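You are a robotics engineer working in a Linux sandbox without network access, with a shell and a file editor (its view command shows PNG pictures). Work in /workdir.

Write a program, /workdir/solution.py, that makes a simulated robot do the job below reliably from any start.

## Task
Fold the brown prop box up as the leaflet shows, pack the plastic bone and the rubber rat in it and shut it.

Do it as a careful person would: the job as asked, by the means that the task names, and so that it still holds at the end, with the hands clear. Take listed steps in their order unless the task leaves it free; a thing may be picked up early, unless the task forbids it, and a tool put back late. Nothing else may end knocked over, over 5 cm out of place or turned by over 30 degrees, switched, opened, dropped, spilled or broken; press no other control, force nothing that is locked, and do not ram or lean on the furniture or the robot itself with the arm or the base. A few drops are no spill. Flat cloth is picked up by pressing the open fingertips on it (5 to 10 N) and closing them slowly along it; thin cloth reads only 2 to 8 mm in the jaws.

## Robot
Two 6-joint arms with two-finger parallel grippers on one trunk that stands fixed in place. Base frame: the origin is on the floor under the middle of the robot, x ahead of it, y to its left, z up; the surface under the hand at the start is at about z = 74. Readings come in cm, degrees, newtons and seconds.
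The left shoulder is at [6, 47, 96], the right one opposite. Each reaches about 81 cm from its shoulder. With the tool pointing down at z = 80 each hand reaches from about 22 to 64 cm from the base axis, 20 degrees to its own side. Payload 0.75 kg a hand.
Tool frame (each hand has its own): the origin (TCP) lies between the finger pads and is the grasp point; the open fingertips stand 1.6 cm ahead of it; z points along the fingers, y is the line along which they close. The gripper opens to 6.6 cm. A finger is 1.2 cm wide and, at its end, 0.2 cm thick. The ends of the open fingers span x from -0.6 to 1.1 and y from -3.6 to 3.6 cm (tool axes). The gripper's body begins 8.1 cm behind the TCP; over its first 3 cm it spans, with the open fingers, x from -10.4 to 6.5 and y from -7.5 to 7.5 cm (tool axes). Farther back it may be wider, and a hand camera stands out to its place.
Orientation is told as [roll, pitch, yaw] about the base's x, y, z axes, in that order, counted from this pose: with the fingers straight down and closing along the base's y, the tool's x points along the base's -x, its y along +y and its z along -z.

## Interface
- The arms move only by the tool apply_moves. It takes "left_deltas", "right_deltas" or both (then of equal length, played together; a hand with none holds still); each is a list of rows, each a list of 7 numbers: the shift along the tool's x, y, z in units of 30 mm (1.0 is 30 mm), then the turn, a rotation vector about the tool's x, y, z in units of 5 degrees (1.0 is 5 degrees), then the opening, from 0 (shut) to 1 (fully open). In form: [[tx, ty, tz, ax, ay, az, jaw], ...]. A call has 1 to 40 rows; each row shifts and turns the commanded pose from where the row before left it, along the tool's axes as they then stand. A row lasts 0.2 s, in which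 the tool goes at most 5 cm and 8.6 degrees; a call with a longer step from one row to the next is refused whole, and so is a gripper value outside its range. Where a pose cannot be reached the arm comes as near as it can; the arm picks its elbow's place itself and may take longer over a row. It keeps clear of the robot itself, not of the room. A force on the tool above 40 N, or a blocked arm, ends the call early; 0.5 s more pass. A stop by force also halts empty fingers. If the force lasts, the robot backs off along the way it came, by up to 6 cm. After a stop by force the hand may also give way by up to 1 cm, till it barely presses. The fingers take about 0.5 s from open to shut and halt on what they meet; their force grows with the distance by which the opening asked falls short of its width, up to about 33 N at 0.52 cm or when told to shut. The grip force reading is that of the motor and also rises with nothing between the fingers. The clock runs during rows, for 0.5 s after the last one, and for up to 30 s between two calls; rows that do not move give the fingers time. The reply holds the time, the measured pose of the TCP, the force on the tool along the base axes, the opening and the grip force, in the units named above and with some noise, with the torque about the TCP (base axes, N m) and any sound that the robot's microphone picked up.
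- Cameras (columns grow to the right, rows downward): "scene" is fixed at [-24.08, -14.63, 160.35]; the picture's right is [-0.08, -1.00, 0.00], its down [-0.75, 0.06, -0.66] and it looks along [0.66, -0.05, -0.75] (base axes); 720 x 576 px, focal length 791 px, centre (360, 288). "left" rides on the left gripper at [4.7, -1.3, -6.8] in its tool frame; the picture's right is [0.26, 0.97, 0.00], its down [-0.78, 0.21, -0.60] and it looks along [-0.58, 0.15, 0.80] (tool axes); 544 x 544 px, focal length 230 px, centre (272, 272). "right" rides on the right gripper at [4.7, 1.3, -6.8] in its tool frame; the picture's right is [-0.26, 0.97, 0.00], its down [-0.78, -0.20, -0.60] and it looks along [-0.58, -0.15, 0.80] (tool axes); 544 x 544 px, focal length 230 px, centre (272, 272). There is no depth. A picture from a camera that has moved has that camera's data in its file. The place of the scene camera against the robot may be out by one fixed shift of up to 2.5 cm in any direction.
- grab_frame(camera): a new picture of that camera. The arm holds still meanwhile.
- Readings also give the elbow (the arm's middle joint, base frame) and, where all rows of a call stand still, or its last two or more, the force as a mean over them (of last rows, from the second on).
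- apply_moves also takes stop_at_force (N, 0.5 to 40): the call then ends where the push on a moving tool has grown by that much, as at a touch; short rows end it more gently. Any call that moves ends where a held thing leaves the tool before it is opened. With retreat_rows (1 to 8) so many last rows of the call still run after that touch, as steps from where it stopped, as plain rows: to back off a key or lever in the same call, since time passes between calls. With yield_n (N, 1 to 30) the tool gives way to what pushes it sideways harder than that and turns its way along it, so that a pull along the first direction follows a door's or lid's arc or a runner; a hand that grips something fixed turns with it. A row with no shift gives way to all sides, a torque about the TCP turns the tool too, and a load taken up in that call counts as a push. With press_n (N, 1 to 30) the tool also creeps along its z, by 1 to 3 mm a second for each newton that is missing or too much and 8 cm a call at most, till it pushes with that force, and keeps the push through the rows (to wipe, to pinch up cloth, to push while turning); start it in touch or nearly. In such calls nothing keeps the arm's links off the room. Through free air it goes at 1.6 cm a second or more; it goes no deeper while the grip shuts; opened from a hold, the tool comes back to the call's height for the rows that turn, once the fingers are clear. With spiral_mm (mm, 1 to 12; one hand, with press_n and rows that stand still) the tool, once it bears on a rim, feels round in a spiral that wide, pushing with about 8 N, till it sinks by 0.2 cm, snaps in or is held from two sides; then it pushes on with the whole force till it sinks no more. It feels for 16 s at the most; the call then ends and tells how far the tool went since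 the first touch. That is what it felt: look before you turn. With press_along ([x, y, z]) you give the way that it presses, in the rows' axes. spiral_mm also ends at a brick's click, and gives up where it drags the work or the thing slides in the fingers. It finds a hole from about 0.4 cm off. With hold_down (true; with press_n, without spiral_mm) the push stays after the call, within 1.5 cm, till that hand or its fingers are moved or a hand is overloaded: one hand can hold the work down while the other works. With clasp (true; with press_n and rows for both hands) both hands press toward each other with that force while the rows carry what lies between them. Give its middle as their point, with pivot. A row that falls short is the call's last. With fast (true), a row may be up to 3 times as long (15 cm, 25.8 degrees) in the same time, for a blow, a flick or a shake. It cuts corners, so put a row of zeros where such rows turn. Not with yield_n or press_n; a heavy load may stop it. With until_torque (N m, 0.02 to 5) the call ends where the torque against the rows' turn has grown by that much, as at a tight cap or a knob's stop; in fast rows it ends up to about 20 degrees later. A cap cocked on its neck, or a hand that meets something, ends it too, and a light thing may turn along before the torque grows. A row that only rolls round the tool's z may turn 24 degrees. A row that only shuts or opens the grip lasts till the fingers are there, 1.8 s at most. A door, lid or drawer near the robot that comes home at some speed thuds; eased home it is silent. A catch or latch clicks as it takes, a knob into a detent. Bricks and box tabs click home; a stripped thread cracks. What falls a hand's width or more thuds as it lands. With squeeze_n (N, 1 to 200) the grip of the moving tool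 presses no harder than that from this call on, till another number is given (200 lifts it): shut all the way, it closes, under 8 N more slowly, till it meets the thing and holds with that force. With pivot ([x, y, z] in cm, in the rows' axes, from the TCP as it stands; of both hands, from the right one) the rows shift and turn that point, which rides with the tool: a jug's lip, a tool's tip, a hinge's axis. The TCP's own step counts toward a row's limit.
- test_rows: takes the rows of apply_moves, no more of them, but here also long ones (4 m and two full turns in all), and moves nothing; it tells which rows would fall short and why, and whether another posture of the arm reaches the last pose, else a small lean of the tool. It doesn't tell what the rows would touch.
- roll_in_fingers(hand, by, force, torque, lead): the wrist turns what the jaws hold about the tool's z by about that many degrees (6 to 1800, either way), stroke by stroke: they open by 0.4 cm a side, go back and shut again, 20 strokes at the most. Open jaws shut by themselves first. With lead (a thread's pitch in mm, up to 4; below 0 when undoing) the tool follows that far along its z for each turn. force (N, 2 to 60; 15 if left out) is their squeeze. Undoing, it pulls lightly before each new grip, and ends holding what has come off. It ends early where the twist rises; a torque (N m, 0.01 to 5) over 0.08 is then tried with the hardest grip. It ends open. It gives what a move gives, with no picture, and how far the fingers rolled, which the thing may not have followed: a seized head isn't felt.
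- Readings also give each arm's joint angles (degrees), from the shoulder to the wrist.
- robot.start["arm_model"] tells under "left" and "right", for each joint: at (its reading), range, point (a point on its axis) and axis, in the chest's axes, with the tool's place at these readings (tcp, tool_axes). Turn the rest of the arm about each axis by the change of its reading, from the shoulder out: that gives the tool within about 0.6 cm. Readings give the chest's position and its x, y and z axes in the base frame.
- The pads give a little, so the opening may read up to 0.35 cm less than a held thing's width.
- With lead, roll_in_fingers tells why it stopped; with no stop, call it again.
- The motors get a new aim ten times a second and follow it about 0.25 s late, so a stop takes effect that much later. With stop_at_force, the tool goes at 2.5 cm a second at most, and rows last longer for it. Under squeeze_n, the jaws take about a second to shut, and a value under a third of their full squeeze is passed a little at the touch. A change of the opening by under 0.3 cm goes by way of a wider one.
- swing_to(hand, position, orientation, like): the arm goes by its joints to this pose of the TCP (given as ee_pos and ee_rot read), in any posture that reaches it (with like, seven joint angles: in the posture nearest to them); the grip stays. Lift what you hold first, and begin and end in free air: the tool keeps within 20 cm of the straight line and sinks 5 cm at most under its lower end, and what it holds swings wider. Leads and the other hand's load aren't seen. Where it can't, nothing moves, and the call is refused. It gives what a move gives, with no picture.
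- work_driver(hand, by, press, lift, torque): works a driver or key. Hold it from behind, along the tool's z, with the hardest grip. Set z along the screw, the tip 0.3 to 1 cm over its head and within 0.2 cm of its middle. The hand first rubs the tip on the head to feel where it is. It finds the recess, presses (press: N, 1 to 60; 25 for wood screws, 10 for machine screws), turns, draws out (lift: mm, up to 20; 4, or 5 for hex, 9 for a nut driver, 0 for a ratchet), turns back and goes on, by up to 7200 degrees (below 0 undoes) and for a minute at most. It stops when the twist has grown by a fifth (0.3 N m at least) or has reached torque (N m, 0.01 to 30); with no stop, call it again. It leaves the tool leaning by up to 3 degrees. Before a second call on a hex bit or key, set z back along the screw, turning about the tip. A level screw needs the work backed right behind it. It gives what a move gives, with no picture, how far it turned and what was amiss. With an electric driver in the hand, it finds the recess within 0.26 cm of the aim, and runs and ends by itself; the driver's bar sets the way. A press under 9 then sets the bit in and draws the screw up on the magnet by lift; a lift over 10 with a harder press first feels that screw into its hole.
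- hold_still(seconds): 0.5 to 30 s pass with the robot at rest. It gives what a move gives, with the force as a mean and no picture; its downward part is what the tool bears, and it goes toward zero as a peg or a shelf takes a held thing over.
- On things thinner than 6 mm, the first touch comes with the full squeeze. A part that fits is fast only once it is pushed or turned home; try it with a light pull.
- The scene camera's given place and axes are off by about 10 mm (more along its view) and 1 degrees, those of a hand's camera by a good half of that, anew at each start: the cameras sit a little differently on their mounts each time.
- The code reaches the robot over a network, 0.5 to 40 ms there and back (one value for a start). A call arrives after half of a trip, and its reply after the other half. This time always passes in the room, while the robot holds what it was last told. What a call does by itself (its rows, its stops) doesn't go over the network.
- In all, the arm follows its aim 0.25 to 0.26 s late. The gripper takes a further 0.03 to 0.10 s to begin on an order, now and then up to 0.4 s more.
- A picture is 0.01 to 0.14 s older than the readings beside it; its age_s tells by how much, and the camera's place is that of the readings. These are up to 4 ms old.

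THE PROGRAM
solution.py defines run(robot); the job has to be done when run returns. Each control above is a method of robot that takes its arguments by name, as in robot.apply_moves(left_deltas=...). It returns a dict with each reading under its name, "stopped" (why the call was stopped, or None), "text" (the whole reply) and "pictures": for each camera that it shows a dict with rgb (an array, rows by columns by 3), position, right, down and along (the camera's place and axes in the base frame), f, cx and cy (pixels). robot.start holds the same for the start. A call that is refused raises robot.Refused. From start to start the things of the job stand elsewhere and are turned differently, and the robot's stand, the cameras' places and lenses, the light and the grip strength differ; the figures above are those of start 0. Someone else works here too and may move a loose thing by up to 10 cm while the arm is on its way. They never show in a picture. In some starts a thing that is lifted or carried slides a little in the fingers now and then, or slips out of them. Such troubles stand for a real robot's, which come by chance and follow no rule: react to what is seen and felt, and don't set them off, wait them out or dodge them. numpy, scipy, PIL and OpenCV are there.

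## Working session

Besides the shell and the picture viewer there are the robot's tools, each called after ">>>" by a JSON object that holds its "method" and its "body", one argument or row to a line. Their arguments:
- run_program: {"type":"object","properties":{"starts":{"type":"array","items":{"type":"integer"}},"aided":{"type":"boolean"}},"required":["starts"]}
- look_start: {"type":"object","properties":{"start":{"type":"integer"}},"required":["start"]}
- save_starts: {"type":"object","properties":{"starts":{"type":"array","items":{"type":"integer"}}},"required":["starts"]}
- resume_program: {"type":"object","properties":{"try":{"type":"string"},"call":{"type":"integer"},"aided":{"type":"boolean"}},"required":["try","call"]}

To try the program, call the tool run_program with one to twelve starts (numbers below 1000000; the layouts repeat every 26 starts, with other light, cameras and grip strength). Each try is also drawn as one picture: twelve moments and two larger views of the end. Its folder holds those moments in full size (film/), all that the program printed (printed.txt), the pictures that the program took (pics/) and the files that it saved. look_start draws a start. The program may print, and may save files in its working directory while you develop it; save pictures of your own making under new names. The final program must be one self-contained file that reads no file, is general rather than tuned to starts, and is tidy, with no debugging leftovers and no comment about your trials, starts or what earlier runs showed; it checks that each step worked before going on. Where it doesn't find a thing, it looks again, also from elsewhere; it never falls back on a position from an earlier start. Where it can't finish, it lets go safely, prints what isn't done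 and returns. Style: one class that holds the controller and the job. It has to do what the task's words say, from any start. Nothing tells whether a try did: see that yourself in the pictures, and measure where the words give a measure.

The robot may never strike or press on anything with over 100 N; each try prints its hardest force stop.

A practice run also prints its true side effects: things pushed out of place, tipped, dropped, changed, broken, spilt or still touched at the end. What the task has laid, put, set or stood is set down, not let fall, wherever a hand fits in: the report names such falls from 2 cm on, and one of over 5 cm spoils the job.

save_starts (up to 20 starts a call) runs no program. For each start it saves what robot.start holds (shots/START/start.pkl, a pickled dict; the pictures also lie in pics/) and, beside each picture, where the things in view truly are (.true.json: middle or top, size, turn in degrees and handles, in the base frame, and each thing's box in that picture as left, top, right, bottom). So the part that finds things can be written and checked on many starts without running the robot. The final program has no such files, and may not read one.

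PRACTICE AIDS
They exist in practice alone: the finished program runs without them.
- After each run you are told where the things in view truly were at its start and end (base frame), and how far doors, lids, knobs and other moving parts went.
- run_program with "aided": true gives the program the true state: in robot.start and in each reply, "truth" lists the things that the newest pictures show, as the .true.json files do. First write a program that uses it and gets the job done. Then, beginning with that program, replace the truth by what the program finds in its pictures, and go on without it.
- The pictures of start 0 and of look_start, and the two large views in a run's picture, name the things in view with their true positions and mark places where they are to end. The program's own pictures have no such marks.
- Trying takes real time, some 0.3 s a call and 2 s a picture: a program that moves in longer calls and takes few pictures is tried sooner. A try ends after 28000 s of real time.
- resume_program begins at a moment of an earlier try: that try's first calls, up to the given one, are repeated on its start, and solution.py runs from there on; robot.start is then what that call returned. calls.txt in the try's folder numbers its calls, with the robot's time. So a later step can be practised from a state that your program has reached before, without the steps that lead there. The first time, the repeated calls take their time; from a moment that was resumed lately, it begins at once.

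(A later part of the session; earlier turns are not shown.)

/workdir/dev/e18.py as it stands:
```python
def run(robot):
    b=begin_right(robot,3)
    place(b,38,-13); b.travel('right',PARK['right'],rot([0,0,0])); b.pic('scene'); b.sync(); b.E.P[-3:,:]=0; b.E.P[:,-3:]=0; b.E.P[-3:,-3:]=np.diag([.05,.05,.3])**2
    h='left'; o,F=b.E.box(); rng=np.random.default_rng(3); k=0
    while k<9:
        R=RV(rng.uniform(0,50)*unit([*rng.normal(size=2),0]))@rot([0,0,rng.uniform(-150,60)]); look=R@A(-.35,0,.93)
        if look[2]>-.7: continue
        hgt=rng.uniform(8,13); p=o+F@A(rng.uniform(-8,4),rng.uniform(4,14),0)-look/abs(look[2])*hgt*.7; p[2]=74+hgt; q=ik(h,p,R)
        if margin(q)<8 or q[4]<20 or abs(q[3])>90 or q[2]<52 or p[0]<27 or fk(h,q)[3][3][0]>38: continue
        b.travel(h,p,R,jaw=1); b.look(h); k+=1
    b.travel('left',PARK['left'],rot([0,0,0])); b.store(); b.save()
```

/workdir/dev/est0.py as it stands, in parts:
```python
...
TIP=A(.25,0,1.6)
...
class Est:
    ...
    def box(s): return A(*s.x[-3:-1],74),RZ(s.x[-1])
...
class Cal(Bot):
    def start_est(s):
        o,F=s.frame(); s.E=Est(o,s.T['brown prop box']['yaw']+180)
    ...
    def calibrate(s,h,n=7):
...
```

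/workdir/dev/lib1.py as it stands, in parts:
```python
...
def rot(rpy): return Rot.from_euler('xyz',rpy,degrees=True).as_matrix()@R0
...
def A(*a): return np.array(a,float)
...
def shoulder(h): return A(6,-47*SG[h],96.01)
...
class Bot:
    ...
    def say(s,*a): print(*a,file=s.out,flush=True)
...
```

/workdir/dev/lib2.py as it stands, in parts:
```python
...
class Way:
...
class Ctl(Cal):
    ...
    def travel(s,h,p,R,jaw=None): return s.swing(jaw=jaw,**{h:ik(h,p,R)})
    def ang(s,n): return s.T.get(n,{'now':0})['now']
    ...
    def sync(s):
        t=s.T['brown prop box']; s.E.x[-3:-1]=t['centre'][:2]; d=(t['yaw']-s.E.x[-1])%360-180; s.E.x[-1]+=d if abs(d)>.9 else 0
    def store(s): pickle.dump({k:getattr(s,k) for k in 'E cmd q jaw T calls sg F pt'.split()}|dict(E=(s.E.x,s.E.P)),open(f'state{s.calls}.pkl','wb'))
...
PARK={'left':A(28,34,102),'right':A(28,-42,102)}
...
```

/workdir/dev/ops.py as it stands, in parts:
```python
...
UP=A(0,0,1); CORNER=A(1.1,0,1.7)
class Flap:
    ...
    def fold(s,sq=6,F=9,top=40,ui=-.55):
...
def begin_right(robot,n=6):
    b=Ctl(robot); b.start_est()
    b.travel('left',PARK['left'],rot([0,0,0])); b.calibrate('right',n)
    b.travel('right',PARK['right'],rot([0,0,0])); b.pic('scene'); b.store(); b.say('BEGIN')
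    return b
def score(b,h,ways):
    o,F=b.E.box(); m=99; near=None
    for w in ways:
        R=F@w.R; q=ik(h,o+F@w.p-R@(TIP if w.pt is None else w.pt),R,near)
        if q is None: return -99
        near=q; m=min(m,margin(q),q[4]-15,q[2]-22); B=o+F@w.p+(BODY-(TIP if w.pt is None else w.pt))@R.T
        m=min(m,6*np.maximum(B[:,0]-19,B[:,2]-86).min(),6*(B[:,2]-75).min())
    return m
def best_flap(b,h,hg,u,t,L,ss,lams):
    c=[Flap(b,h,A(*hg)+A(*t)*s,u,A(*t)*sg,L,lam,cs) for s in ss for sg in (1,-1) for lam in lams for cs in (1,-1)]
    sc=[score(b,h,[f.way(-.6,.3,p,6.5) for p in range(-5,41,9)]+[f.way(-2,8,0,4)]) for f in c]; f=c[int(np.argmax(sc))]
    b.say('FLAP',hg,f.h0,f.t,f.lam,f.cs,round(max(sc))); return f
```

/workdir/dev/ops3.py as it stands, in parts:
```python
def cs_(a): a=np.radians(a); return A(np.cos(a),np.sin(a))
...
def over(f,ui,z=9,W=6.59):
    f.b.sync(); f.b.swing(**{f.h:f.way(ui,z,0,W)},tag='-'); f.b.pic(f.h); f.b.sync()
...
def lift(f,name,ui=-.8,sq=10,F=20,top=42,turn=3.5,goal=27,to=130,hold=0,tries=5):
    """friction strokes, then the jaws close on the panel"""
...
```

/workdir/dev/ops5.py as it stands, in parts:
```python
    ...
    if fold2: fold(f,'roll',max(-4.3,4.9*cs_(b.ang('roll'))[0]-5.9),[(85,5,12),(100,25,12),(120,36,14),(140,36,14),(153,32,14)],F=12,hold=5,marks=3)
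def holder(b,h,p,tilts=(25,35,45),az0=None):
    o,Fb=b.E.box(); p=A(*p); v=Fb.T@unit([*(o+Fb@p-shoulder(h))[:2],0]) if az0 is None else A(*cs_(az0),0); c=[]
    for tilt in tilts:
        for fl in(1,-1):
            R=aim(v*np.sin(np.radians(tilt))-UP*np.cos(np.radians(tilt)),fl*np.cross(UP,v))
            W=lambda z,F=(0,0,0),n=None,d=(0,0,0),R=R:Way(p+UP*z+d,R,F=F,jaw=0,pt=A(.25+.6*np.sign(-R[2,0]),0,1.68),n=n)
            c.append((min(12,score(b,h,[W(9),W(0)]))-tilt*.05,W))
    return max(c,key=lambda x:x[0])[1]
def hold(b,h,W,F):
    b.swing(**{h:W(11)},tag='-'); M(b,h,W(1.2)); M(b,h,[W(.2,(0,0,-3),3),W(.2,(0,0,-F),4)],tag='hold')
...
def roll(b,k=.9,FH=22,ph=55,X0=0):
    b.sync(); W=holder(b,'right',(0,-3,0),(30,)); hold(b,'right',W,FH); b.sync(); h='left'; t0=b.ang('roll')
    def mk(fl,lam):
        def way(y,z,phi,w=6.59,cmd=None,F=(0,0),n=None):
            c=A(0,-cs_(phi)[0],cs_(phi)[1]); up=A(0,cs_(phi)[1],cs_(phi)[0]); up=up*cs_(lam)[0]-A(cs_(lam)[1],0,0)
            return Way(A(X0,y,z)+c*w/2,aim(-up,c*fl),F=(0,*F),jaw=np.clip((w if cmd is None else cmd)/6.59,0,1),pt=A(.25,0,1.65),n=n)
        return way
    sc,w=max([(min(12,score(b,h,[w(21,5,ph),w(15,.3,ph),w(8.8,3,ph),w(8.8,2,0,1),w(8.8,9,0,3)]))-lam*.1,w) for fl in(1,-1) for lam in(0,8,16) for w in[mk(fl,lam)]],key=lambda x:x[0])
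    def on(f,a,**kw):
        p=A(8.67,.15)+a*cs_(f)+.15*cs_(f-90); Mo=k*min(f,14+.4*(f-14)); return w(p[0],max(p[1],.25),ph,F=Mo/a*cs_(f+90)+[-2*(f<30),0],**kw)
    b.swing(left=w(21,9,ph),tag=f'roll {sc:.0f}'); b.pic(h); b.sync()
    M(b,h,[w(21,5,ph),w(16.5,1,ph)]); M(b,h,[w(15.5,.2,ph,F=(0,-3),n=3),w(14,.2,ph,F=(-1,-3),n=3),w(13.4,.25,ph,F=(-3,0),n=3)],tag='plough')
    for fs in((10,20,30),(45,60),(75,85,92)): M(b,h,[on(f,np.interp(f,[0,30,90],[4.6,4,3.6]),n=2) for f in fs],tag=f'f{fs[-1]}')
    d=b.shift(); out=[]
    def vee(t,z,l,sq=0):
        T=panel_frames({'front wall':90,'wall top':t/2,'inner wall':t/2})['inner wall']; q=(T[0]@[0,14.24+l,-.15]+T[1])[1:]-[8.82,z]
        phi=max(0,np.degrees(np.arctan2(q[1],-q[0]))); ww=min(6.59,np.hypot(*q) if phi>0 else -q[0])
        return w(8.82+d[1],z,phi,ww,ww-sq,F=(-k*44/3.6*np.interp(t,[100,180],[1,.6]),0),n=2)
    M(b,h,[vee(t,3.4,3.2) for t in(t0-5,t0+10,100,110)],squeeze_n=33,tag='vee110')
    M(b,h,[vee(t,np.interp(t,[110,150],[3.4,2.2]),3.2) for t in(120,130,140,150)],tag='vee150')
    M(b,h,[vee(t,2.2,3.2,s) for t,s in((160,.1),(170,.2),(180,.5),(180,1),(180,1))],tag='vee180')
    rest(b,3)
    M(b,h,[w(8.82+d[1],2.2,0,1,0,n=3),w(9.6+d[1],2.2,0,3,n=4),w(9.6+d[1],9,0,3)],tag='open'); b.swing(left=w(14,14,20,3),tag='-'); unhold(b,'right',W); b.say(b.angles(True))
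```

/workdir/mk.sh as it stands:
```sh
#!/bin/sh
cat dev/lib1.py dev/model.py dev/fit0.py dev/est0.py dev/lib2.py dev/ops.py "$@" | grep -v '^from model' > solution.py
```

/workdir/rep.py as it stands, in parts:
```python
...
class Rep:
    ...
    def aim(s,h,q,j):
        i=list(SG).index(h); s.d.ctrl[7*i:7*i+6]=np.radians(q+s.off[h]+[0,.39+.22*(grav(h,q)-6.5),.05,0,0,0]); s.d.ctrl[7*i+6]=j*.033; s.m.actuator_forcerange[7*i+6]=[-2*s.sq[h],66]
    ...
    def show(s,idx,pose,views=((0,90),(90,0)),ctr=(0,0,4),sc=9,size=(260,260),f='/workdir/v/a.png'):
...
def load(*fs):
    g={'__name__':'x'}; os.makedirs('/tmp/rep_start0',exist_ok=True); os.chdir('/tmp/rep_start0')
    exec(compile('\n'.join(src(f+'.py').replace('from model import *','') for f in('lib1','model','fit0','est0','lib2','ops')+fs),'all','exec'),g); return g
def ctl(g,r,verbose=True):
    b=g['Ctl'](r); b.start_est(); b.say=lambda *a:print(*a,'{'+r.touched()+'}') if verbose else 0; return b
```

View /workdir/v/a.png

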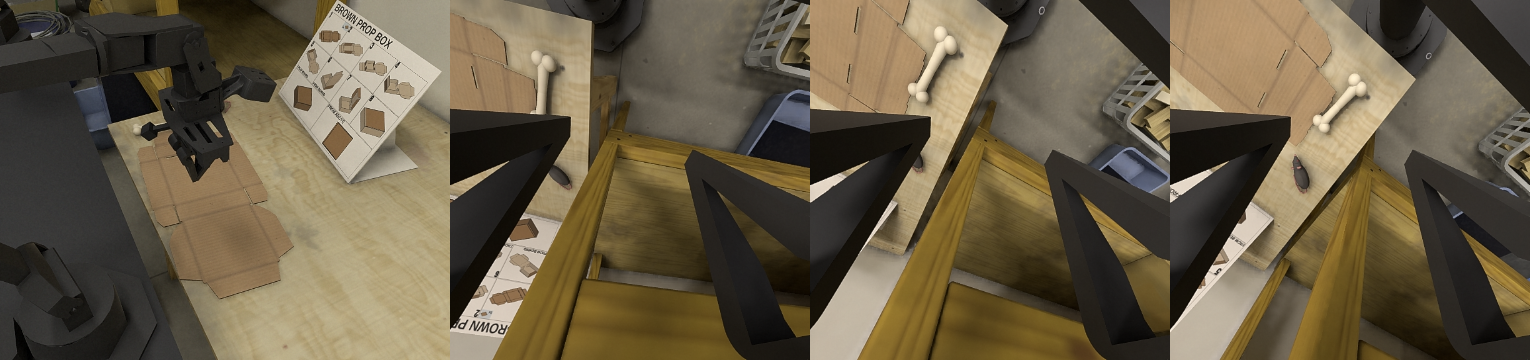

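```bash
cd /workdir && sed -i "s/^PARK=.*/PARK={'left':A(27,24,101),'right':A(28,-42,102)}/" dev/lib2.py && python3 - <<'E'
s=open('/workdir/dev/e18.py').read()
s=s.replace("b=begin_right(robot,3)","b=Ctl(robot); b.start_est(); b.travel('left',A(24,34,102),rot([0,0,0])); b.travel('left',PARK['left'],rot([0,0,-90])); b.calibrate('right',3)")
s=s.replace("rng.uniform(-150,60)","rng.uniform(-200,-60)").replace("b.travel('left',PARK['left'],rot([0,0,0])); b.store()","b.travel('left',PARK['left'],rot([0,0,-90])); b.store()")
open('/workdir/dev/e18.py','w').write(s)
E
./mk.sh dev/ops3.py dev/e18.py; python3 fake.py 15 3 | cut -c1-200 | tail -5
```

```text
#31  l (-0.4,13.7,7.5) e(0.1,0.1,-0.7) F(0,0,0) w6.6 |  B(0.0,0.0)0 
look left None
#33  l (-20.6,42.5,25.7) e(-0.2,0.3,0.3) F(0,0,0) w6.6 |  B(0.0,0.0)0 
```

>>> {"method": "run_program", "body": {
  "starts": [15],
  "aided": true
}}

```text
start 15: the program ran to its end; ended at 57 s after 33 calls; force stops 0; side effects: none; picture: runs/024_start15/film.png
truly, at the start (base frame, cm): brown prop box middle [40.5, -20.6, 74.1], turned 171.0 degrees; plastic bone middle [35.2, 7.5, 75.2], turned -18.0 degrees; brown prop box inside top [40.4, -20.7, 74.3], turned 171.0 degrees; rubber rat middle [54.8, 8.9, 75.3], turned -136.0 degrees; brown prop box right side middle [30.0, -18.8, 74.1], turned to 0.0 degrees (shut 90.0, open 0.0); brown prop box right front ear middle [31.8, -7.7, 74.1], turned to -0.0 degrees (shut 90.0, open 0.0); brown prop box front wall middle [42.3, -9.6, 74.1], turned to -0.0 degrees (shut 90.0, open 0.0); brown prop box wall top middle [42.7, -6.8, 74.1], turned to -0.0 degrees (shut 90.0, open 0.0); brown prop box right back ear middle [28.2, -29.8, 74.1], turned to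 0.0 degrees (shut 90.0, open 0.0); brown prop box inner wall middle [43.2, -4.1, 74.1], turned to 0.0 degrees (shut 90.0, open 0.0); brown prop box back wall middle [38.6, -31.5, 74.1], turned to -0.0 degrees (shut 90.0, open 0.0); brown prop box left side middle [50.9, -22.3, 74.1], turned to 0.0 degrees (shut 90.0, open 0.0); brown prop box left front ear middle [52.8, -11.2, 74.1], turned to -0.0 degrees (shut 90.0, open 0.0); brown prop box left back ear middle [49.1, -33.2, 74.1], turned to 0.0 degrees (shut 90.0, open 0.0); brown prop box right lid wing middle [27.4, -40.8, 74.1], turned to 0.0 degrees (shut 90.0, open 0.0); brown prop box lid middle [36.9, -42.0, 74.1], turned to 0.0 degrees (shut 90.0, open 0.0)
truly, at the end (base frame, cm): brown prop box middle [38.6, -13.2, 74.1], turned 173.0 degrees; plastic bone middle [35.1, 8.3, 75.2], turned -11.0 degrees; brown prop box inside top [38.6, -13.4, 74.3], turned 173.0 degrees; rubber rat middle [54.8, 8.9, 75.3], turned -136.0 degrees; brown prop box lid flap middle [34.8, -44.8, 74.2], turned to 0.0 degrees (shut 90.0, open 0.0); brown prop box right lid wing middle [26.4, -33.9, 74.2], turned to 0.1 degrees (shut 90.0, open 0.0); brown prop box lid middle [36.0, -34.8, 74.1], turned to 0.0 degrees (shut 90.0, open 0.0); brown prop box left lid wing middle [45.5, -36.3, 74.2], turned to 0.0 degrees (shut 90.0, open 0.0); brown prop box right back ear middle [26.8, -22.9, 74.2], turned to 0.2 degrees (shut 90.0, open 0.0); brown prop box back wall middle [37.3, -24.2, 74.1], turned to -0.0 degrees (shut 90.0, open 0.0); brown prop box right front ear middle [29.5, -0.8, 74.2], turned to -0.0 degrees (shut 90.0, open 0.0); brown prop box inner wall middle [40.7, 3.3, 74.2], turned to 0.0 degrees (shut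 90.0, open 0.0); brown prop box left back ear middle [47.8, -25.5, 74.2], turned to 0.2 degrees (shut 90.0, open 0.0); brown prop box wall top middle [40.3, 0.6, 74.2], turned to 0.0 degrees (shut 90.0, open 0.0); brown prop box front wall middle [40.0, -2.2, 74.2], turned to 0.0 degrees (shut 90.0, open 0.0); brown prop box right side middle [28.1, -11.9, 74.2], turned to 0.2 degrees (shut 90.0, open 0.0)
truly, parts that move: brown prop box right side turns from 90 (shut) to 0 (open) degrees: 0 at the start, 0 to 0.2 on the way, 0.2 at the end; brown prop box right front ear turns from 90 (shut) to 0 (open) degrees: -0 at the start, -0 to -0 on the way, -0 at the end; brown prop box front wall turns from 90 (shut) to 0 (open) degrees: -0 at the start, -0 to -0 on the way, 0 at the end; brown prop box wall top turns from 90 (shut) to 0 (open) degrees: -0 at the start, -0 to -0 on the way, 0 at the end; brown prop box right back ear turns from 90 (shut) to 0 (open) degrees: 0 at the start, 0 to 0.2 on the way, 0.2 at the end; brown prop box inner wall turns from 90 (shut) to 0 (open) degrees: 0 at the start, 0 to 0 on the way, 0 at the end; brown prop box back wall turns from 90 (shut) to 0 (open) degrees: -0 at the start, -0 to -0 on the way, -0 at the end; brown prop box left side turns from 90 (shut) to 0 (open) degrees: 0 at the start, 0 to 0.1 on the way, 0.1 at the end
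```

```bash
cd /workdir && grep -e stopped -e 'look left' runs/024_start15/log.txt | cut -c1-150; ls runs/024_start15/*.pkl; python3 -c "
import pickle
d=pickle.load(open('runs/022_start15/state173.pkl','rb')); print(d['cmd']['left'][0],d['q']['left'])"
```

```text
look left (np.int64(261), array([-0.31,  0.1 , -1.24, -0.92,  3.01, -0.44]))
look left (np.int64(183), array([-0.13,  0.14,  0.1 ,  0.11,  0.03, -0.1 ]))
look left (np.int64(288), array([ 0.  , -0.35,  0.11, -0.31, -0.02, -0.13]))
look left (np.int64(189), array([ 0.05,  0.13, -0.07, -0.19,  0.27, -0.09]))
look left (np.int64(344), array([ 0.11,  0.01,  0.05,  0.08,  0.11, -0.03]))
look left (np.int64(316), array([-0.01, -0.11,  0.07,  0.12, -0.07,  0.18]))
look left (np.int64(313), array([ 0.07,  0.05,  0.05,  0.01,  0.13, -0.06]))
look left (np.int64(329), array([-0.07, -0.13,  0.  ,  0.09,  0.  ,  0.02]))
look left (np.int64(318), array([ 0.01,  0.01, -0.1 , -0.09, -0.05, -0.  ]))
runs/024_start15/log.pkl
runs/024_start15/rec.pkl
runs/024_start15/state33.pkl
[ 28.02043548  34.17609059 101.97594152] [-30.57922687 -19.06753941 117.40490494   0.          81.66263447
 -30.57922687]
```

```bash
cd /workdir && python3 - <<'E'
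s=open('/workdir/dev/ops5.py').read()
a=s.index('def holder'); c=s.index('def hold(')
s=s[:a]+'''SPH=np.array([(0,y,-9.8,2.2) for y in(-5.8,-3,0,3,5.8)]+[(-9,0,-13,3.3),(-4.5,0,-13,2.5),(4.9,0,-8.4,2.1),(0,0,-14,3.8),(0,0,-20,4.5),(0,0,-5,2.6)])
def sph(w): return w.p+(SPH[:,:3]-(TIP if w.pt is None else w.pt))@w.R.T
def apart(w,ws): return min((np.linalg.norm(sph(w)[:,None]-sph(x),axis=2)-SPH[:,3]-SPH[:,3:]).min() for x in ws)
def stretch(b,h,ws):
    o,F=b.E.box(); return max(np.linalg.norm(o+F@sph(w)[9]-shoulder(h)) for w in ws)
def holder(b,h,p,others,tilts=(8,15,22),zc=6):
    p=A(*p); c=[]
    for tilt in tilts:
      for az in range(0,360,30):
        v=A(*cs_(az),0)
        for yaw in range(0,360,30):
            R=aim(v*np.sin(np.radians(tilt))-UP*np.cos(np.radians(tilt)),A(*cs_(yaw),0))
            W=lambda z,F=(0,0,0),n=None,d=(0,0,0),R=R:Way(p+UP*z+d,R,F=F,jaw=0,pt=A(.25-.6*np.clip(R[2,0]*8,-1,1),0,1.68),n=n)
            m=min(3,apart(W(0),others),(sph(W(0))[:-1,2]-SPH[:-1,3]).min()-zc+1,(53-stretch(b,h,[W(0)]))/2)
            c.append((m-tilt*.01,W))
    c=sorted(c,key=lambda x:-x[0])[:60]; m,W=max([(min(m,score(b,h,[W(9),W(0)])/4),W) for m,W in c],key=lambda x:x[0]); b.say('holder',round(m,1)); return W
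'''+s[c:]
s=s.replace("b.sync(); W=holder(b,'right',(0,-3,0),(30,)); hold(b,'right',W,FH); b.sync(); h=","b.sync(); h=")
s=s.replace("""    sc,w=max([(min(12,score(b,h,[w(21,5,ph),w(15,.3,ph),w(8.8,3,ph),w(8.8,2,0,1),w(8.8,9,0,3)]))-lam*.1,w) for fl in(1,-1) for lam in(0,8,16) for w in[mk(fl,lam)]],key=lambda x:x[0])
""","""    KEY=lambda w:[w(21,5,ph),w(15,.3,ph),w(8.8,3,ph),w(8.8,2,0,1),w(8.8,9,0,3)]
    sc,w=max([(min(8,score(b,h,KEY(w)),2*(55-stretch(b,h,KEY(w))))-lam*.1-3*(w(9,2,0).R[0,0]<0),w) for fl in(1,-1) for lam in(0,8,16,24) for w in[mk(fl,lam)]],key=lambda x:x[0])
    W=holder(b,'right',(0,-3,0),KEY(w)); hold(b,'right',W,FH); b.sync()
""")
s=s.replace("up=up*cs_(lam)[0]-A(cs_(lam)[1],0,0)","l=lam*np.interp(phi,[15,ph],[1,.2]); up=up*cs_(l)[0]-A(cs_(l)[1],0,0)").replace('ph=55','ph=50').replace('goal=24','goal=17')
s=s.replace("F=(-k*44/3.6*np.interp(t,[100,180],[1,.6]),0)","F=(-k*np.interp(t,[100,150],[11,4]),-np.interp(t,[100,150],[0,4]))")
s+='''
def wing(b,name,hg,u,L,top=172,hold=6):
    f=best_flap(b,'right',hg,u,(u[1],u[0]),L,(0,),(0,8,16)); over(f,-1)
    if not lift(f,name,ui=-.8,sq=8,F=16,hold=0,goal=22): return False
    fold(f,name,max(-4.3,L*cs_(b.ang(name))[0]-5.9),[(85,8,12),(100,26,12),(125,36,12),(150,35,12),(top,24,12)],F=12,hold=hold,marks=2)
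def wings(b):
    wing(b,'left lid wing',(7.7,-23.3),(1,0),3.98,166); wing(b,'lid flap',(0,-29.7),(0,-1),3.95,174,10); wing(b,'right lid wing',(-7.7,-23.3),(-1,0),3.98,166)
'''
open('/workdir/dev/ops5.py','w').write(s)
E
cat > r2.py <<'E'
from rep import *; import time
g=load('ops3','ops4','ops5'); pose=(41,-24,-5)
if sys.argv[1]=='a':
    r=Rep(pose,{'side':81,'ear':78},err=1); b=ctl(g,r); b.cap=40
    g['curl'](b); b.sync(); g['place'](b,43,-14); g['wings'](b)
else:
    pose=(38,-11,-12)
    r=Rep(pose,{'side':81,'ear':78,'wall top':40,'inner wall':40},err=1); b=ctl(g,r); b.cap=40
    g['roll'](b)
    r.show([5,6,7,8,9,10,11],pose,views=((0,0),(0,90)),ctr=(0,8,5),sc=10,size=(200,220))
E
python3 r2.py a > /tmp/a.txt 2>&1 & python3 r2.py b 2>&1 | cut -c1-300 | head -30; wait; cut -c1-330 /tmp/a.txt | grep -v FLAP | head -30
```

```text
holder 2.4 {}
#3 hold r (0.0,-3.0,0.3) e(0.0,0.0,0.1) F(-6,-8,36) w-0.0 | ls=81 rs=81 lfe=78 rfe=78 lbe=78 rbe=78 wt=40 iw=40 B(0.0,0.0)0  {rF-1/b:24}
#4 roll -6 l (-0.1,18.8,11.4) e(-0.1,-0.1,-0.1) F(-19,7,9) w6.6 |  B(0.0,0.0)0  {rF-1/b:25}
#7 plough l (-0.1,11.2,2.8) e(-0.1,-0.1,0.0) F(-20,14,13) w6.6 | fw=5 B(0.0,0.0)0  {rF-1/b:25 lF1/t:16 lF1/wt:2}
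#8 f30 l (0.2,10.2,4.8) e(0.2,0.1,0.3) F(2,3,-14) w6.6 | fw=33 B(0.0,0.0)-0  {lF1/t:1 lF1/wt:3 rF-1/b:26 lF1/fw:4}
#9 f60 l (0.2,8.6,6.3) e(0.2,0.0,0.4) F(2,6,-13) w6.7 | lfe=82 rfe=82 fw=62 B(0.0,0.0)-0  {lF1/fw:8 rF-1/b:27}
#10 f92 l (0.3,6.7,6.7) e(0.3,0.1,0.4) F(-22,27,15) w6.6 | lfe=90 rfe=90 fw=87 B(0.1,-0.2)-0  {lF1/fw:13 rF-1/b:27 lfe/wt:1 rfe/wt:1}
#11 vee110 l (0.5,6.8,4.6) e(0.5,0.1,0.6) F(-21,32,13) w4.0 | ls=84 rs=84 wt=52 iw=53 B(0.1,-0.4)-0  {lF1/fw:12 rF-1/b:27 lfe/wt:1 rfe/wt:1 lF-1/iw:4 lfe/iw:2 rfe/iw:2}
#12 vee150 l (0.5,7.0,4.5) e(0.5,-0.4,2.1) F(-6,5,7) w3.9 | wt=55 B(0.1,-0.4)-0 F stop row 0 {lF1/fw:13 lF-1/iw:5 rF-1/b:27 lfe/wt:1 lfe/iw:3 rfe/wt:1 rfe/iw:3 lfe/fw:1 rfe/fw:1}
#13 vee180 l (0.6,7.5,4.2) e(0.6,-0.6,2.0) F(-1,2,7) w2.5 | ls=87 rs=87 wt=63 iw=65 B(0.2,-0.4)-0 F stop row 1 {lF1/fw:16 lF-1/iw:11 rF1/b:1 rF-1/b:30 lfe/fw:2 lfe/wt:2 lfe/iw:4 rfe/fw:2 rfe/wt:2 rfe/iw:4}
#15 open l (0.8,8.0,4.0) e(0.8,0.2,-5.0) F(-3,4,6) w0.9 | ls=90 rs=90 wt=87 iw=92 B(0.2,-0.4)-1 F stop row 2 sound: click {lF1/fw:35 lF-1/iw:36 rF1/b:1 rF-1/b:29 lfe/fw:3 lfe/iw:13 rfe/fw:3 rfe/iw:9 lfe/wt:8 rfe/wt:8}
ls=90 rs=90 lfe=90 rfe=90 lbe=78 rbe=78 fw=89 wt=87 iw=90 B(0.2,-0.4)-1 {lF1/fw:20 lF-1/iw:20 rF-1/b:28 lfe/wt:6 lfe/iw:4 rfe/wt:6 rfe/iw:4}
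  !26 r (-0.2,15.1,1.9) e(-0.2,0.3,0.0) F(-2,-2,2) w4.1 F stop row 14 {rF-1/fw:21 rF1/t:18 rF1/iw:20 rF-1/wt:20 rF-1/rfe:5 rF-1/iw:7}
lift roll [-0 w-0.2,-1.7 9 d-0.9F(-1,2,25)g0k0.5] [9 w-0.2,-1.6 53 d-0.8F(-1,3,27)g1k0.8] [17 w-0.7,-1.6 58 d-0.7F(-1,3,26)g3] [21 w-0.9,-1.5 62 d-0.7F(0,3,28)g3] [23 w-0.9,-1.5 62 d-0.7F(-2,-2,2)g4] {rF1/iw:9 rF-1/rfe:4 rF-1/wt:21 rF-1/iw:8}
  !30 r (0.6,2.9,0.3) e(-2.5,-14.2,0.1) F(1,1,3) w-0.0 F stop row 8 {rF1/b:10 rF-1/b:12}
#31 shove (0.0,0.0,0.0) (3.2,17.2,0.0) 7 ls=81 rs=81 lfe=78 rfe=78 lbe=78 rbe=78 wt=10 iw=15 B(2.0,8.5)-1 {}
lift left lid wing [0 w-0.2,-1.6 5 d-0.2F(4,0,28)g0] [5 w0.1,-1.6 11 d-0.4F(4,0,28)g0] [11 w0.0,-1.6 15 d-0.6F(4,1,29)g0] [15 w0.0,-1.6 18 d-0.6F(4,1,27)g0] [17 w-0.0,-1.0 50 d-0.7F(6,1,32)g8] {rF1/l:24 rF-1/llw:14 rF1/llw:21}
  !75 r (0.0,-30.9,1.7) e(0.0,0.8,-2.3) F(1,0,2) w3.7 F stop row 0 {rF1/l:24 rF-1/lf:16 rF1/lf:15}
  !80 r (0.0,-30.6,1.7) e(0.0,-1.4,1.3) F(1,1,2) w3.1 F stop row 2 {rF1/l:18 rF1/lf:14 rF-1/lf:28}
  !81 r (-0.2,-30.3,2.4) e(-0.2,1.2,2.2) F(1,3,4) w1.3 F stop row 2 {rF1/lf:24 rF-1/lf:41}
#82 lift lid flap [-0 w0.0,-1.6 6 d-0.7F(-13,-11,24)g0] [6 w-0.0,-1.6 12 d-0.6F(-13,-11,24)g0] [12 w-0.1,-0.9 56 d-0.5F(-13,-12,29)g8] [26 w-0.8,-1.2 77 d-0.5F(-13,-12,29)g8] shut 72 d-0.5F(1,1,2)g12 -> llw=23 lf=52 B(-1.1,0.9)1 {rF1/lf:17 rF-1/lf:21 rF1/l:5}
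#89 fold lid flap -3.5 52.2: 111:109F(-14,-14,29)g5d0.1z0.1 174:106F(13,6,1)g4d-3.1z0.1 -> lf=66 B(0.3,3.4)-1 {rF1/l:20 rF-1/lf:14 rF1/lf:10}
  !94 r (-9.6,-23.4,0.1) e(-0.3,-0.1,0.0) F(2,2,-7) w5.4 F stop row 1 {rF1/l:18}
  !95 r (-9.6,-23.4,0.3) e(-1.0,-0.1,-1.4) F(2,3,-6) w3.6 F stop row 4 {rF1/l:16 rF-1/rlw:11 rF1/rlw:17}
  !100 r (-9.3,-23.3,0.2) e(-0.8,0.0,-1.5) F(2,3,-6) w4.3 F stop row 1 {rF1/rlw:29 rF-1/rlw:10 rF1/l:30 rF-1/t:1}
  !101 r (-8.7,-23.2,1.9) e(1.0,0.1,-2.1) F(5,2,1) w4.3 F stop row 9 {rF1/l:17 rF-1/rlw:10 rF1/rlw:22}
  !105 r (-9.2,-23.2,0.5) e(-0.6,0.1,-1.2) F(4,3,-4) w3.5 F stop row 4 {rF1/rlw:20 rF1/l:12 rF-1/t:19 rF-1/rlw:10}
  !110 r (-9.3,-23.3,0.2) e(-0.7,0.0,-1.5) F(3,1,-5) w4.3 F stop row 1 {rF1/rlw:27 rF-1/rlw:10 rF1/l:30 rF-1/t:5}
  !115 r (-9.3,-23.2,0.4) e(-0.7,0.1,-1.3) F(4,3,-3) w3.2 F stop row 3 {rF1/l:28 rF-1/rlw:10 rF1/rlw:26 rF-1/t:4}
lift right lid wing [-0 w0.6,-1.2 2 d0.1F(2,3,-6)g8] [-0 w-0.4,-0.5 2 d0.0F(2,3,-6)g8] [0 w-1.0,-1.2 8 d-0.2F(4,3,-4)g8] [-0 w-0.4,-0.4 2 d0.0F(3,1,-5)g8] [-0 w-0.4,-1.6 -0 d-0.1F(4,3,-3)g0] {rF1/l:23}
```

```bash
cd /workdir && grep -h -B0 -A7 'hold0' runs/01[4-7]_start15/log.txt | cut -c1-160 | head -24; grep -h -e 'hold0' -e hold10 -e hold30 runs/01[4-7]_start41/log.txt | cut -c1-160 | head; for r in 014 015 016 017; do grep -h -e 'inner wall' -e 'lid wing' runs/${r}_start*/log.txt | cut -c1-260; done
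```

```text
lid flap 65.1/0 90.3/0 hold0:90.3/0 ->46.4;
    75.4/0 98.9/0 hold5:99.2/0 ->56.9;
    75.9/0 99.4/0 hold10:99.6/0 ->58.2;
    75.6/0 99.8/0 hold20:100.2/0 ->58.6;
    75.7/0 100.2/0 hold40:100.4/0 ->58.7;
    74.9/0 99.2/0 hold80:99.6/0 ->58.7;
    77.0/0 101.3/0 hold160:101.7/0 ->59.6;
    lf=60 B(0.0,0.1)0
lid flap 74.1/0 103.1/0 127.2/0 hold0:127.2/0 ->66.8;
lid flap 90.6/0 118.4/0 148.0/0 164.2/15 hold0:164.2/15 ->90.6;
    99.1/0 125.5/0 154.3/0 170.0/1 hold10:169.9/1 ->126.2;
    102.1/0 124.7/0 155.6/0 168.7/4 hold30:168.6/4 ->124.7;
```

```bash
cd /workdir; ls; ls dev; wc -l dev/*.py | tail -40; cat mk.sh; cat lg.sh
```

```text
dev
fake.py
geo.py
leaf.py
lg.sh
maps.py
mk.sh
outline.py
pics
r1.py
r2.py
rep.py
runs
shots
solution.py
start0
t1.py
t10.py
t11.py
t12.py
t13.py
t14.py
t15.py
t2.py
t3.py
t4.py
t5.py
t6.py
t7.py
t8.py
t9.py
v
e1.py
e10.py
e11.py
e12.py
e13.py
e14.py
e15.py
e16.py
e17.py
e18.py
e2.py
e3.py
e4.py
e5.py
e6.py
e7.py
e8.py
e9.py
est0.py
fit0.py
lib0.py
lib1.py
lib2.py
model.py
ops.py
ops2.py
ops3.py
ops4.py
ops5.py
   18 dev/e1.py
   36 dev/e10.py
   19 dev/e11.py
   17 dev/e12.py
   41 dev/e13.py
   27 dev/e14.py
   18 dev/e15.py
    7 dev/e16.py
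    7 dev/e17.py
   11 dev/e18.py
   13 dev/e2.py
   21 dev/e3.py
   22 dev/e4.py
   27 dev/e5.py
   29 dev/e6.py
   27 dev/e7.py
   37 dev/e8.py
    8 dev/e9.py
   82 dev/est0.py
   71 dev/fit0.py
   48 dev/lib0.py
   86 dev/lib1.py
  111 dev/lib2.py
   43 dev/model.py
   59 dev/ops.py
   21 dev/ops2.py
   73 dev/ops3.py
   42 dev/ops4.py
   57 dev/ops5.py
 1078 total
#!/bin/sh
cat dev/lib1.py dev/model.py dev/fit0.py dev/est0.py dev/lib2.py dev/ops.py "$@" | grep -v '^from model' > solution.py
#!/bin/sh
r=$1; shift
for s in "$@"; do echo "== $s"; sed -n '/BEGIN/,$p' runs/${r}_start$s/log.txt | grep -v -e BEGIN -e ^FLAP -e '^look' | sed -e "s/stopped: //" | cut -c1-${W:-230}; done
```

```bash
cd /workdir; cat dev/lib1.py dev/model.py
```

```text
import numpy as np, pickle, time, cv2, os
from scipy.spatial.transform import Rotation as Rot
np.set_printoptions(precision=2,suppress=True,linewidth=170)
R0=np.diag([-1.,1,-1]); CT=np.array([[0,0,1],[0,1,0],[-1,0,0.]])
def rot(rpy): return Rot.from_euler('xyz',rpy,degrees=True).as_matrix()@R0
def rpy(R): return Rot.from_matrix(R@R0).as_euler('xyz',degrees=True)
def RV(v): return cv2.Rodrigues(np.radians(np.array(v,float)))[0]
def VR(R): return np.degrees(Rot.from_matrix(R).as_rotvec())
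def A(*a): return np.array(a,float)
def unit(v): v=np.array(v,float); return v/np.linalg.norm(v)
def RX(a): return RV([a,0,0])
def RY(a): return RV([0,a,0])
def RZ(a): return RV([0,0,a])
SG={'left':-1,'right':1}; L1,L2,L3,EL=30.59,30.0,19.97,78.69
LIM=np.array([[-175,175],[-104,70],[2,178],[-175,175],[-105,126],[-175,175.]])
def shoulder(h): return A(6,-47*SG[h],96.01)
def fk(h,q):
    Ra=RZ(q[0]); e=shoulder(h)+L1*(Ra@RY(q[1]-EL))[:,0]; Rf=Ra@RY(q[1]+q[2]-90); w=e+L2*Rf[:,0]
    R4=Rf@RX(q[3]); R5=R4@RY(q[4]); R=R5@RX(q[5])@CT
    return w+L3*R[:,2],R,np.array([[0,0,1],Ra[:,1],Ra[:,1],Rf[:,0],R4[:,1],R5[:,0]]),np.array([shoulder(h),shoulder(h),e,w,w,w])
def ik(h,p,R,near=None):
    d=p-L3*R[:,2]-shoulder(h); r=np.linalg.norm(d)
    if r>L1+L2-.02: return None
    el=np.degrees(np.arcsin(d[2]/r)+np.arccos((L1**2+r*r-L2**2)/(2*L1*r))); bend=np.degrees(np.arccos((r*r-L1**2-L2**2)/(2*L1*L2)))
    q=A(np.degrees(np.arctan2(d[1],d[0])),EL-el,bend+90-EL,0,0,0)
    M=(RZ(q[0])@RY(q[1]+q[2]-90)).T@R@CT.T
    q[3:]=np.degrees([np.arctan2(M[1,0],-M[2,0]),np.arccos(np.clip(M[0,0],-1,1)),np.arctan2(M[0,1],M[0,2])])
    if near is not None:
        alt=q*[1,1,1,1,-1,1]+[0,0,0,180,0,180]
        c=[near+(x-near+180)%360-180 for x in (q,alt)]
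        q=min(c,key=lambda x:abs(x-near).sum())
    return q
def margin(q): return -99 if q is None else min((q-LIM[:,0]).min(),(LIM[:,1]-q).min())
def readq(h,r):
    s=SG[h]; q=np.array(r[h+'_joint angles'])[[0,1,3,4,5,6]]*[s,1,1,s,1,s]
    k=ik(h,np.array(r[h+'_ee_pos']),rot(r[h+'_ee_rot']),q)
    return q if k is None or abs(k-q).max()>3 else k
STD=('clock','ee_pos','ee_rot','force','torque','grip_width','grip_force','joint angles','elbow','chest position','chest axes','mean force')
class Bot:
    def __init__(s,robot):
        s.r=robot; s.last=robot.start; s.log=[]; s.T={}; s.out=open('log.txt','w'); s.calls=0
        s.q={h:readq(h,s.last) for h in SG}
        s.cmd={h:s.meas(h) for h in SG}
        s.jaw={h:min(1,s.last[h+'_grip_width']/6.59) for h in SG}
        s.note(robot.start)
    def say(s,*a): print(*a,file=s.out,flush=True)
    def note(s,r):
        for t in r.get('truth',[]): s.T[t['name'].replace('brown prop box ','')]=t
    def meas(s,h): return np.array(s.last[h+'_ee_pos']),rot(s.last[h+'_ee_rot'])
    def rows(s,h,wps,jaw,step,rstep):
        p0,Ra=s.cmd[h]; rows=[]
        for p,R in wps:
            p=np.array(p,float); rv=VR(Ra.T@R)
            n=int(max(1,np.ceil(np.linalg.norm(p-p0)/step-1e-6),np.ceil(np.linalg.norm(rv)/rstep-1e-6)))
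            for i in range(n):
                rows.append([float(x) for x in list(Ra.T@(p-p0)/n/3)+list(rv/n/5)+[jaw]])
                Ra=Ra@RV(rv/n)
                q=ik(h,p0+(p-p0)*(i+1)/n,Ra,s.q[h])
                if margin(q)<1: s.say('UNREACHABLE',h,p,q)
                else: s.q[h]=q
            p0=p;Ra=R
        s.cmd[h]=(p0,Ra)
        return rows
    def path(s,h,wps,jaw=None,step=3,rstep=8,quiet=False,**kw):
        if jaw is not None: s.jaw[h]=jaw
        rows=s.rows(h,wps,s.jaw[h],step,rstep)
        for i in range(0,len(rows),40):
            r=s.r.apply_moves(**{h+'_deltas':rows[i:i+40]},**kw); s.last=r; s.note(r); s.calls+=1
            if r['stopped']: break
        p,R=s.meas(h)
        extra=[l for l in r['text'].split('\n') if l.split(':')[0].replace('left_','').replace('right_','') not in STD and 'allow a turn' not in l]
        if not quiet or extra: s.say(f"#{s.calls} {r['clock']:.1f}",h[0],'cmd',s.cmd[h][0],'err',p-s.cmd[h][0],VR(R@s.cmd[h][1].T).round(1),'F',r[h+'_force'],extra or '')
        if r['stopped'] or 'out of reach' in r['text']: s.cmd[h]=(p,R); s.q[h]=readq(h,r)
        return r
    def go(s,h,p,R=None,**kw): return s.path(h,[(p,s.cmd[h][1] if R is None else R)],**kw)
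    def travel(s,h,p,R,zmin=None,**kw):
        q0=s.q[h]; q1=ik(h,p,R); n=int(abs(q1-q0).max()/5)+1
        wps=[fk(h,q0+(q1-q0)*(i+1)/n)[:2] for i in range(n)]
        return s.path(h,wps,**kw)
    def pic(s,cam,tag=''):
        r=s.r.grab_frame(camera=cam); s.note(r); s.calls+=1
        s.log.append(dict(tag=tag,cam=cam,pic=r['pictures'][cam],read={k:v for k,v in s.last.items() if k not in('pictures','text','truth')},truth=dict(s.T),cmd=dict(s.cmd)))
        return r['pictures'][cam]
    def save(s): pickle.dump(s.log,open('log.pkl','wb'))
    def frame(s):
        b=s.T['brown prop box']; return A(*b['centre'][:2],74),RZ(b['yaw']+180)
import numpy as np, cv2
from scipy.spatial.transform import Rotation as Rot
def RV(v): return Rot.from_rotvec(np.radians(v)).as_matrix()
def VR(R): return np.degrees(Rot.from_matrix(R).as_rotvec())
def A(*a): return np.array(a,float)
def mirror(p): return [(-x,y) for x,y in p][::-1]
SIDE=[(8.15,-8.32),(13.05,-8.32),(13.05,8.33),(8.15,8.33)]
FEAR=[(8.42,8.33),(12.92,8.33),(12.92,11.9),(11.9,14.28),(8.42,14.28)]
BEAR=[(8.42,-8.32),(8.42,-14.0),(11.9,-14.0),(12.92,-12.0),(12.92,-8.32)]
WING=[(7.7,-14.3),(7.7,-29.3),(11.68,-27.75),(11.68,-18.85),(10.25,-16.5),(8.75,-14.9)]
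PANELS={
 'base':(None,None,None,[(-8.15,-8.65),(8.15,-8.65),(8.15,8.67),(-8.15,8.67)]),
 'left side':('base',(8.15,0),(0,-1),SIDE),
 'right side':('base',(-8.15,0),(0,1),mirror(SIDE)),
 'left front ear':('left side',(0,8.33),(1,0),FEAR),
 'right front ear':('right side',(0,8.33),(1,0),mirror(FEAR)),
 'left back ear':('left side',(0,-8.32),(-1,0),BEAR),
 'right back ear':('right side',(0,-8.32),(-1,0),mirror(BEAR)),
 'front wall':('base',(0,8.67),(1,0),[(-8.15,8.67),(8.15,8.67),(8.15,13.56),(-8.15,13.56)]),
 'wall top':('front wall',(0,13.56),(1,0),[(-7.85,13.56),(7.85,13.56),(7.85,14.24),(-7.85,14.24)]),
 'inner wall':('wall top',(0,14.24),(1,0),[(-7.85,14.24),(7.85,14.24),(7.66,18.82),(6.1,18.82),(6.1,19.1),(2.85,19.1),(2.85,18.82),(-2.85,18.82),(-2.85,19.1),(-6.1,19.1),(-6.1,18.82),(-7.66,18.82)]),
 'back wall':('base',(0,-8.65),(-1,0),[(-8.15,-13.55),(8.15,-13.55),(8.15,-8.65),(-8.15,-8.65)]),
 'lid':('back wall',(0,-13.55),(-1,0),[(-7.7,-29.84),(7.7,-29.84),(7.7,-13.55),(-7.7,-13.55)]),
 'left lid wing':('lid',(7.7,0),(0,-1),WING),
 'right lid wing':('lid',(-7.7,0),(0,1),mirror(WING)),
 'lid flap':('lid',(0,-29.84),(-1,0),[(-5.95,-33.95),(5.95,-33.95),(6.96,-29.84),(-6.96,-29.84)]),
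}
def panel_frames(ang):
    T={'base':(np.eye(3),A(0,0,0.15))}
    for n,(par,piv,ax,_) in PANELS.items():
        if par:
            R,t=T[par]; Q=RV(A(*ax,0)*ang.get(n,0)); p=A(*piv,0)
            T[n]=(R@Q,t+R@(p-Q@p))
    return T
def draw(rgb,Rc,c,o,F,ang,f=230.1,cx=272,cy=272,col=(0,255,0),s=1):
    T=panel_frames(ang)
    for n,(par,piv,ax,poly) in PANELS.items():
        R,t=T[n]; P=np.array([(x,y,.15) for x,y in poly]); P=np.concatenate([np.linspace(P[i],P[(i+1)%len(P)],12) for i in range(len(P))])
        Q=((P@R.T+t)@F.T+o-c)@Rc.T
        ok=Q[:,2]>1; uv=((Q[:,:2]/np.maximum(Q[:,2:],1)*f+[cx,cy])*s-.5)
        for i in range(len(P)-1):
            if ok[i] and ok[i+1]: cv2.line(rgb,tuple((uv[i]*16).astype(int).tolist()),tuple((uv[i+1]*16).astype(int).tolist()),col,1,cv2.LINE_AA,4)
    return rgb
```

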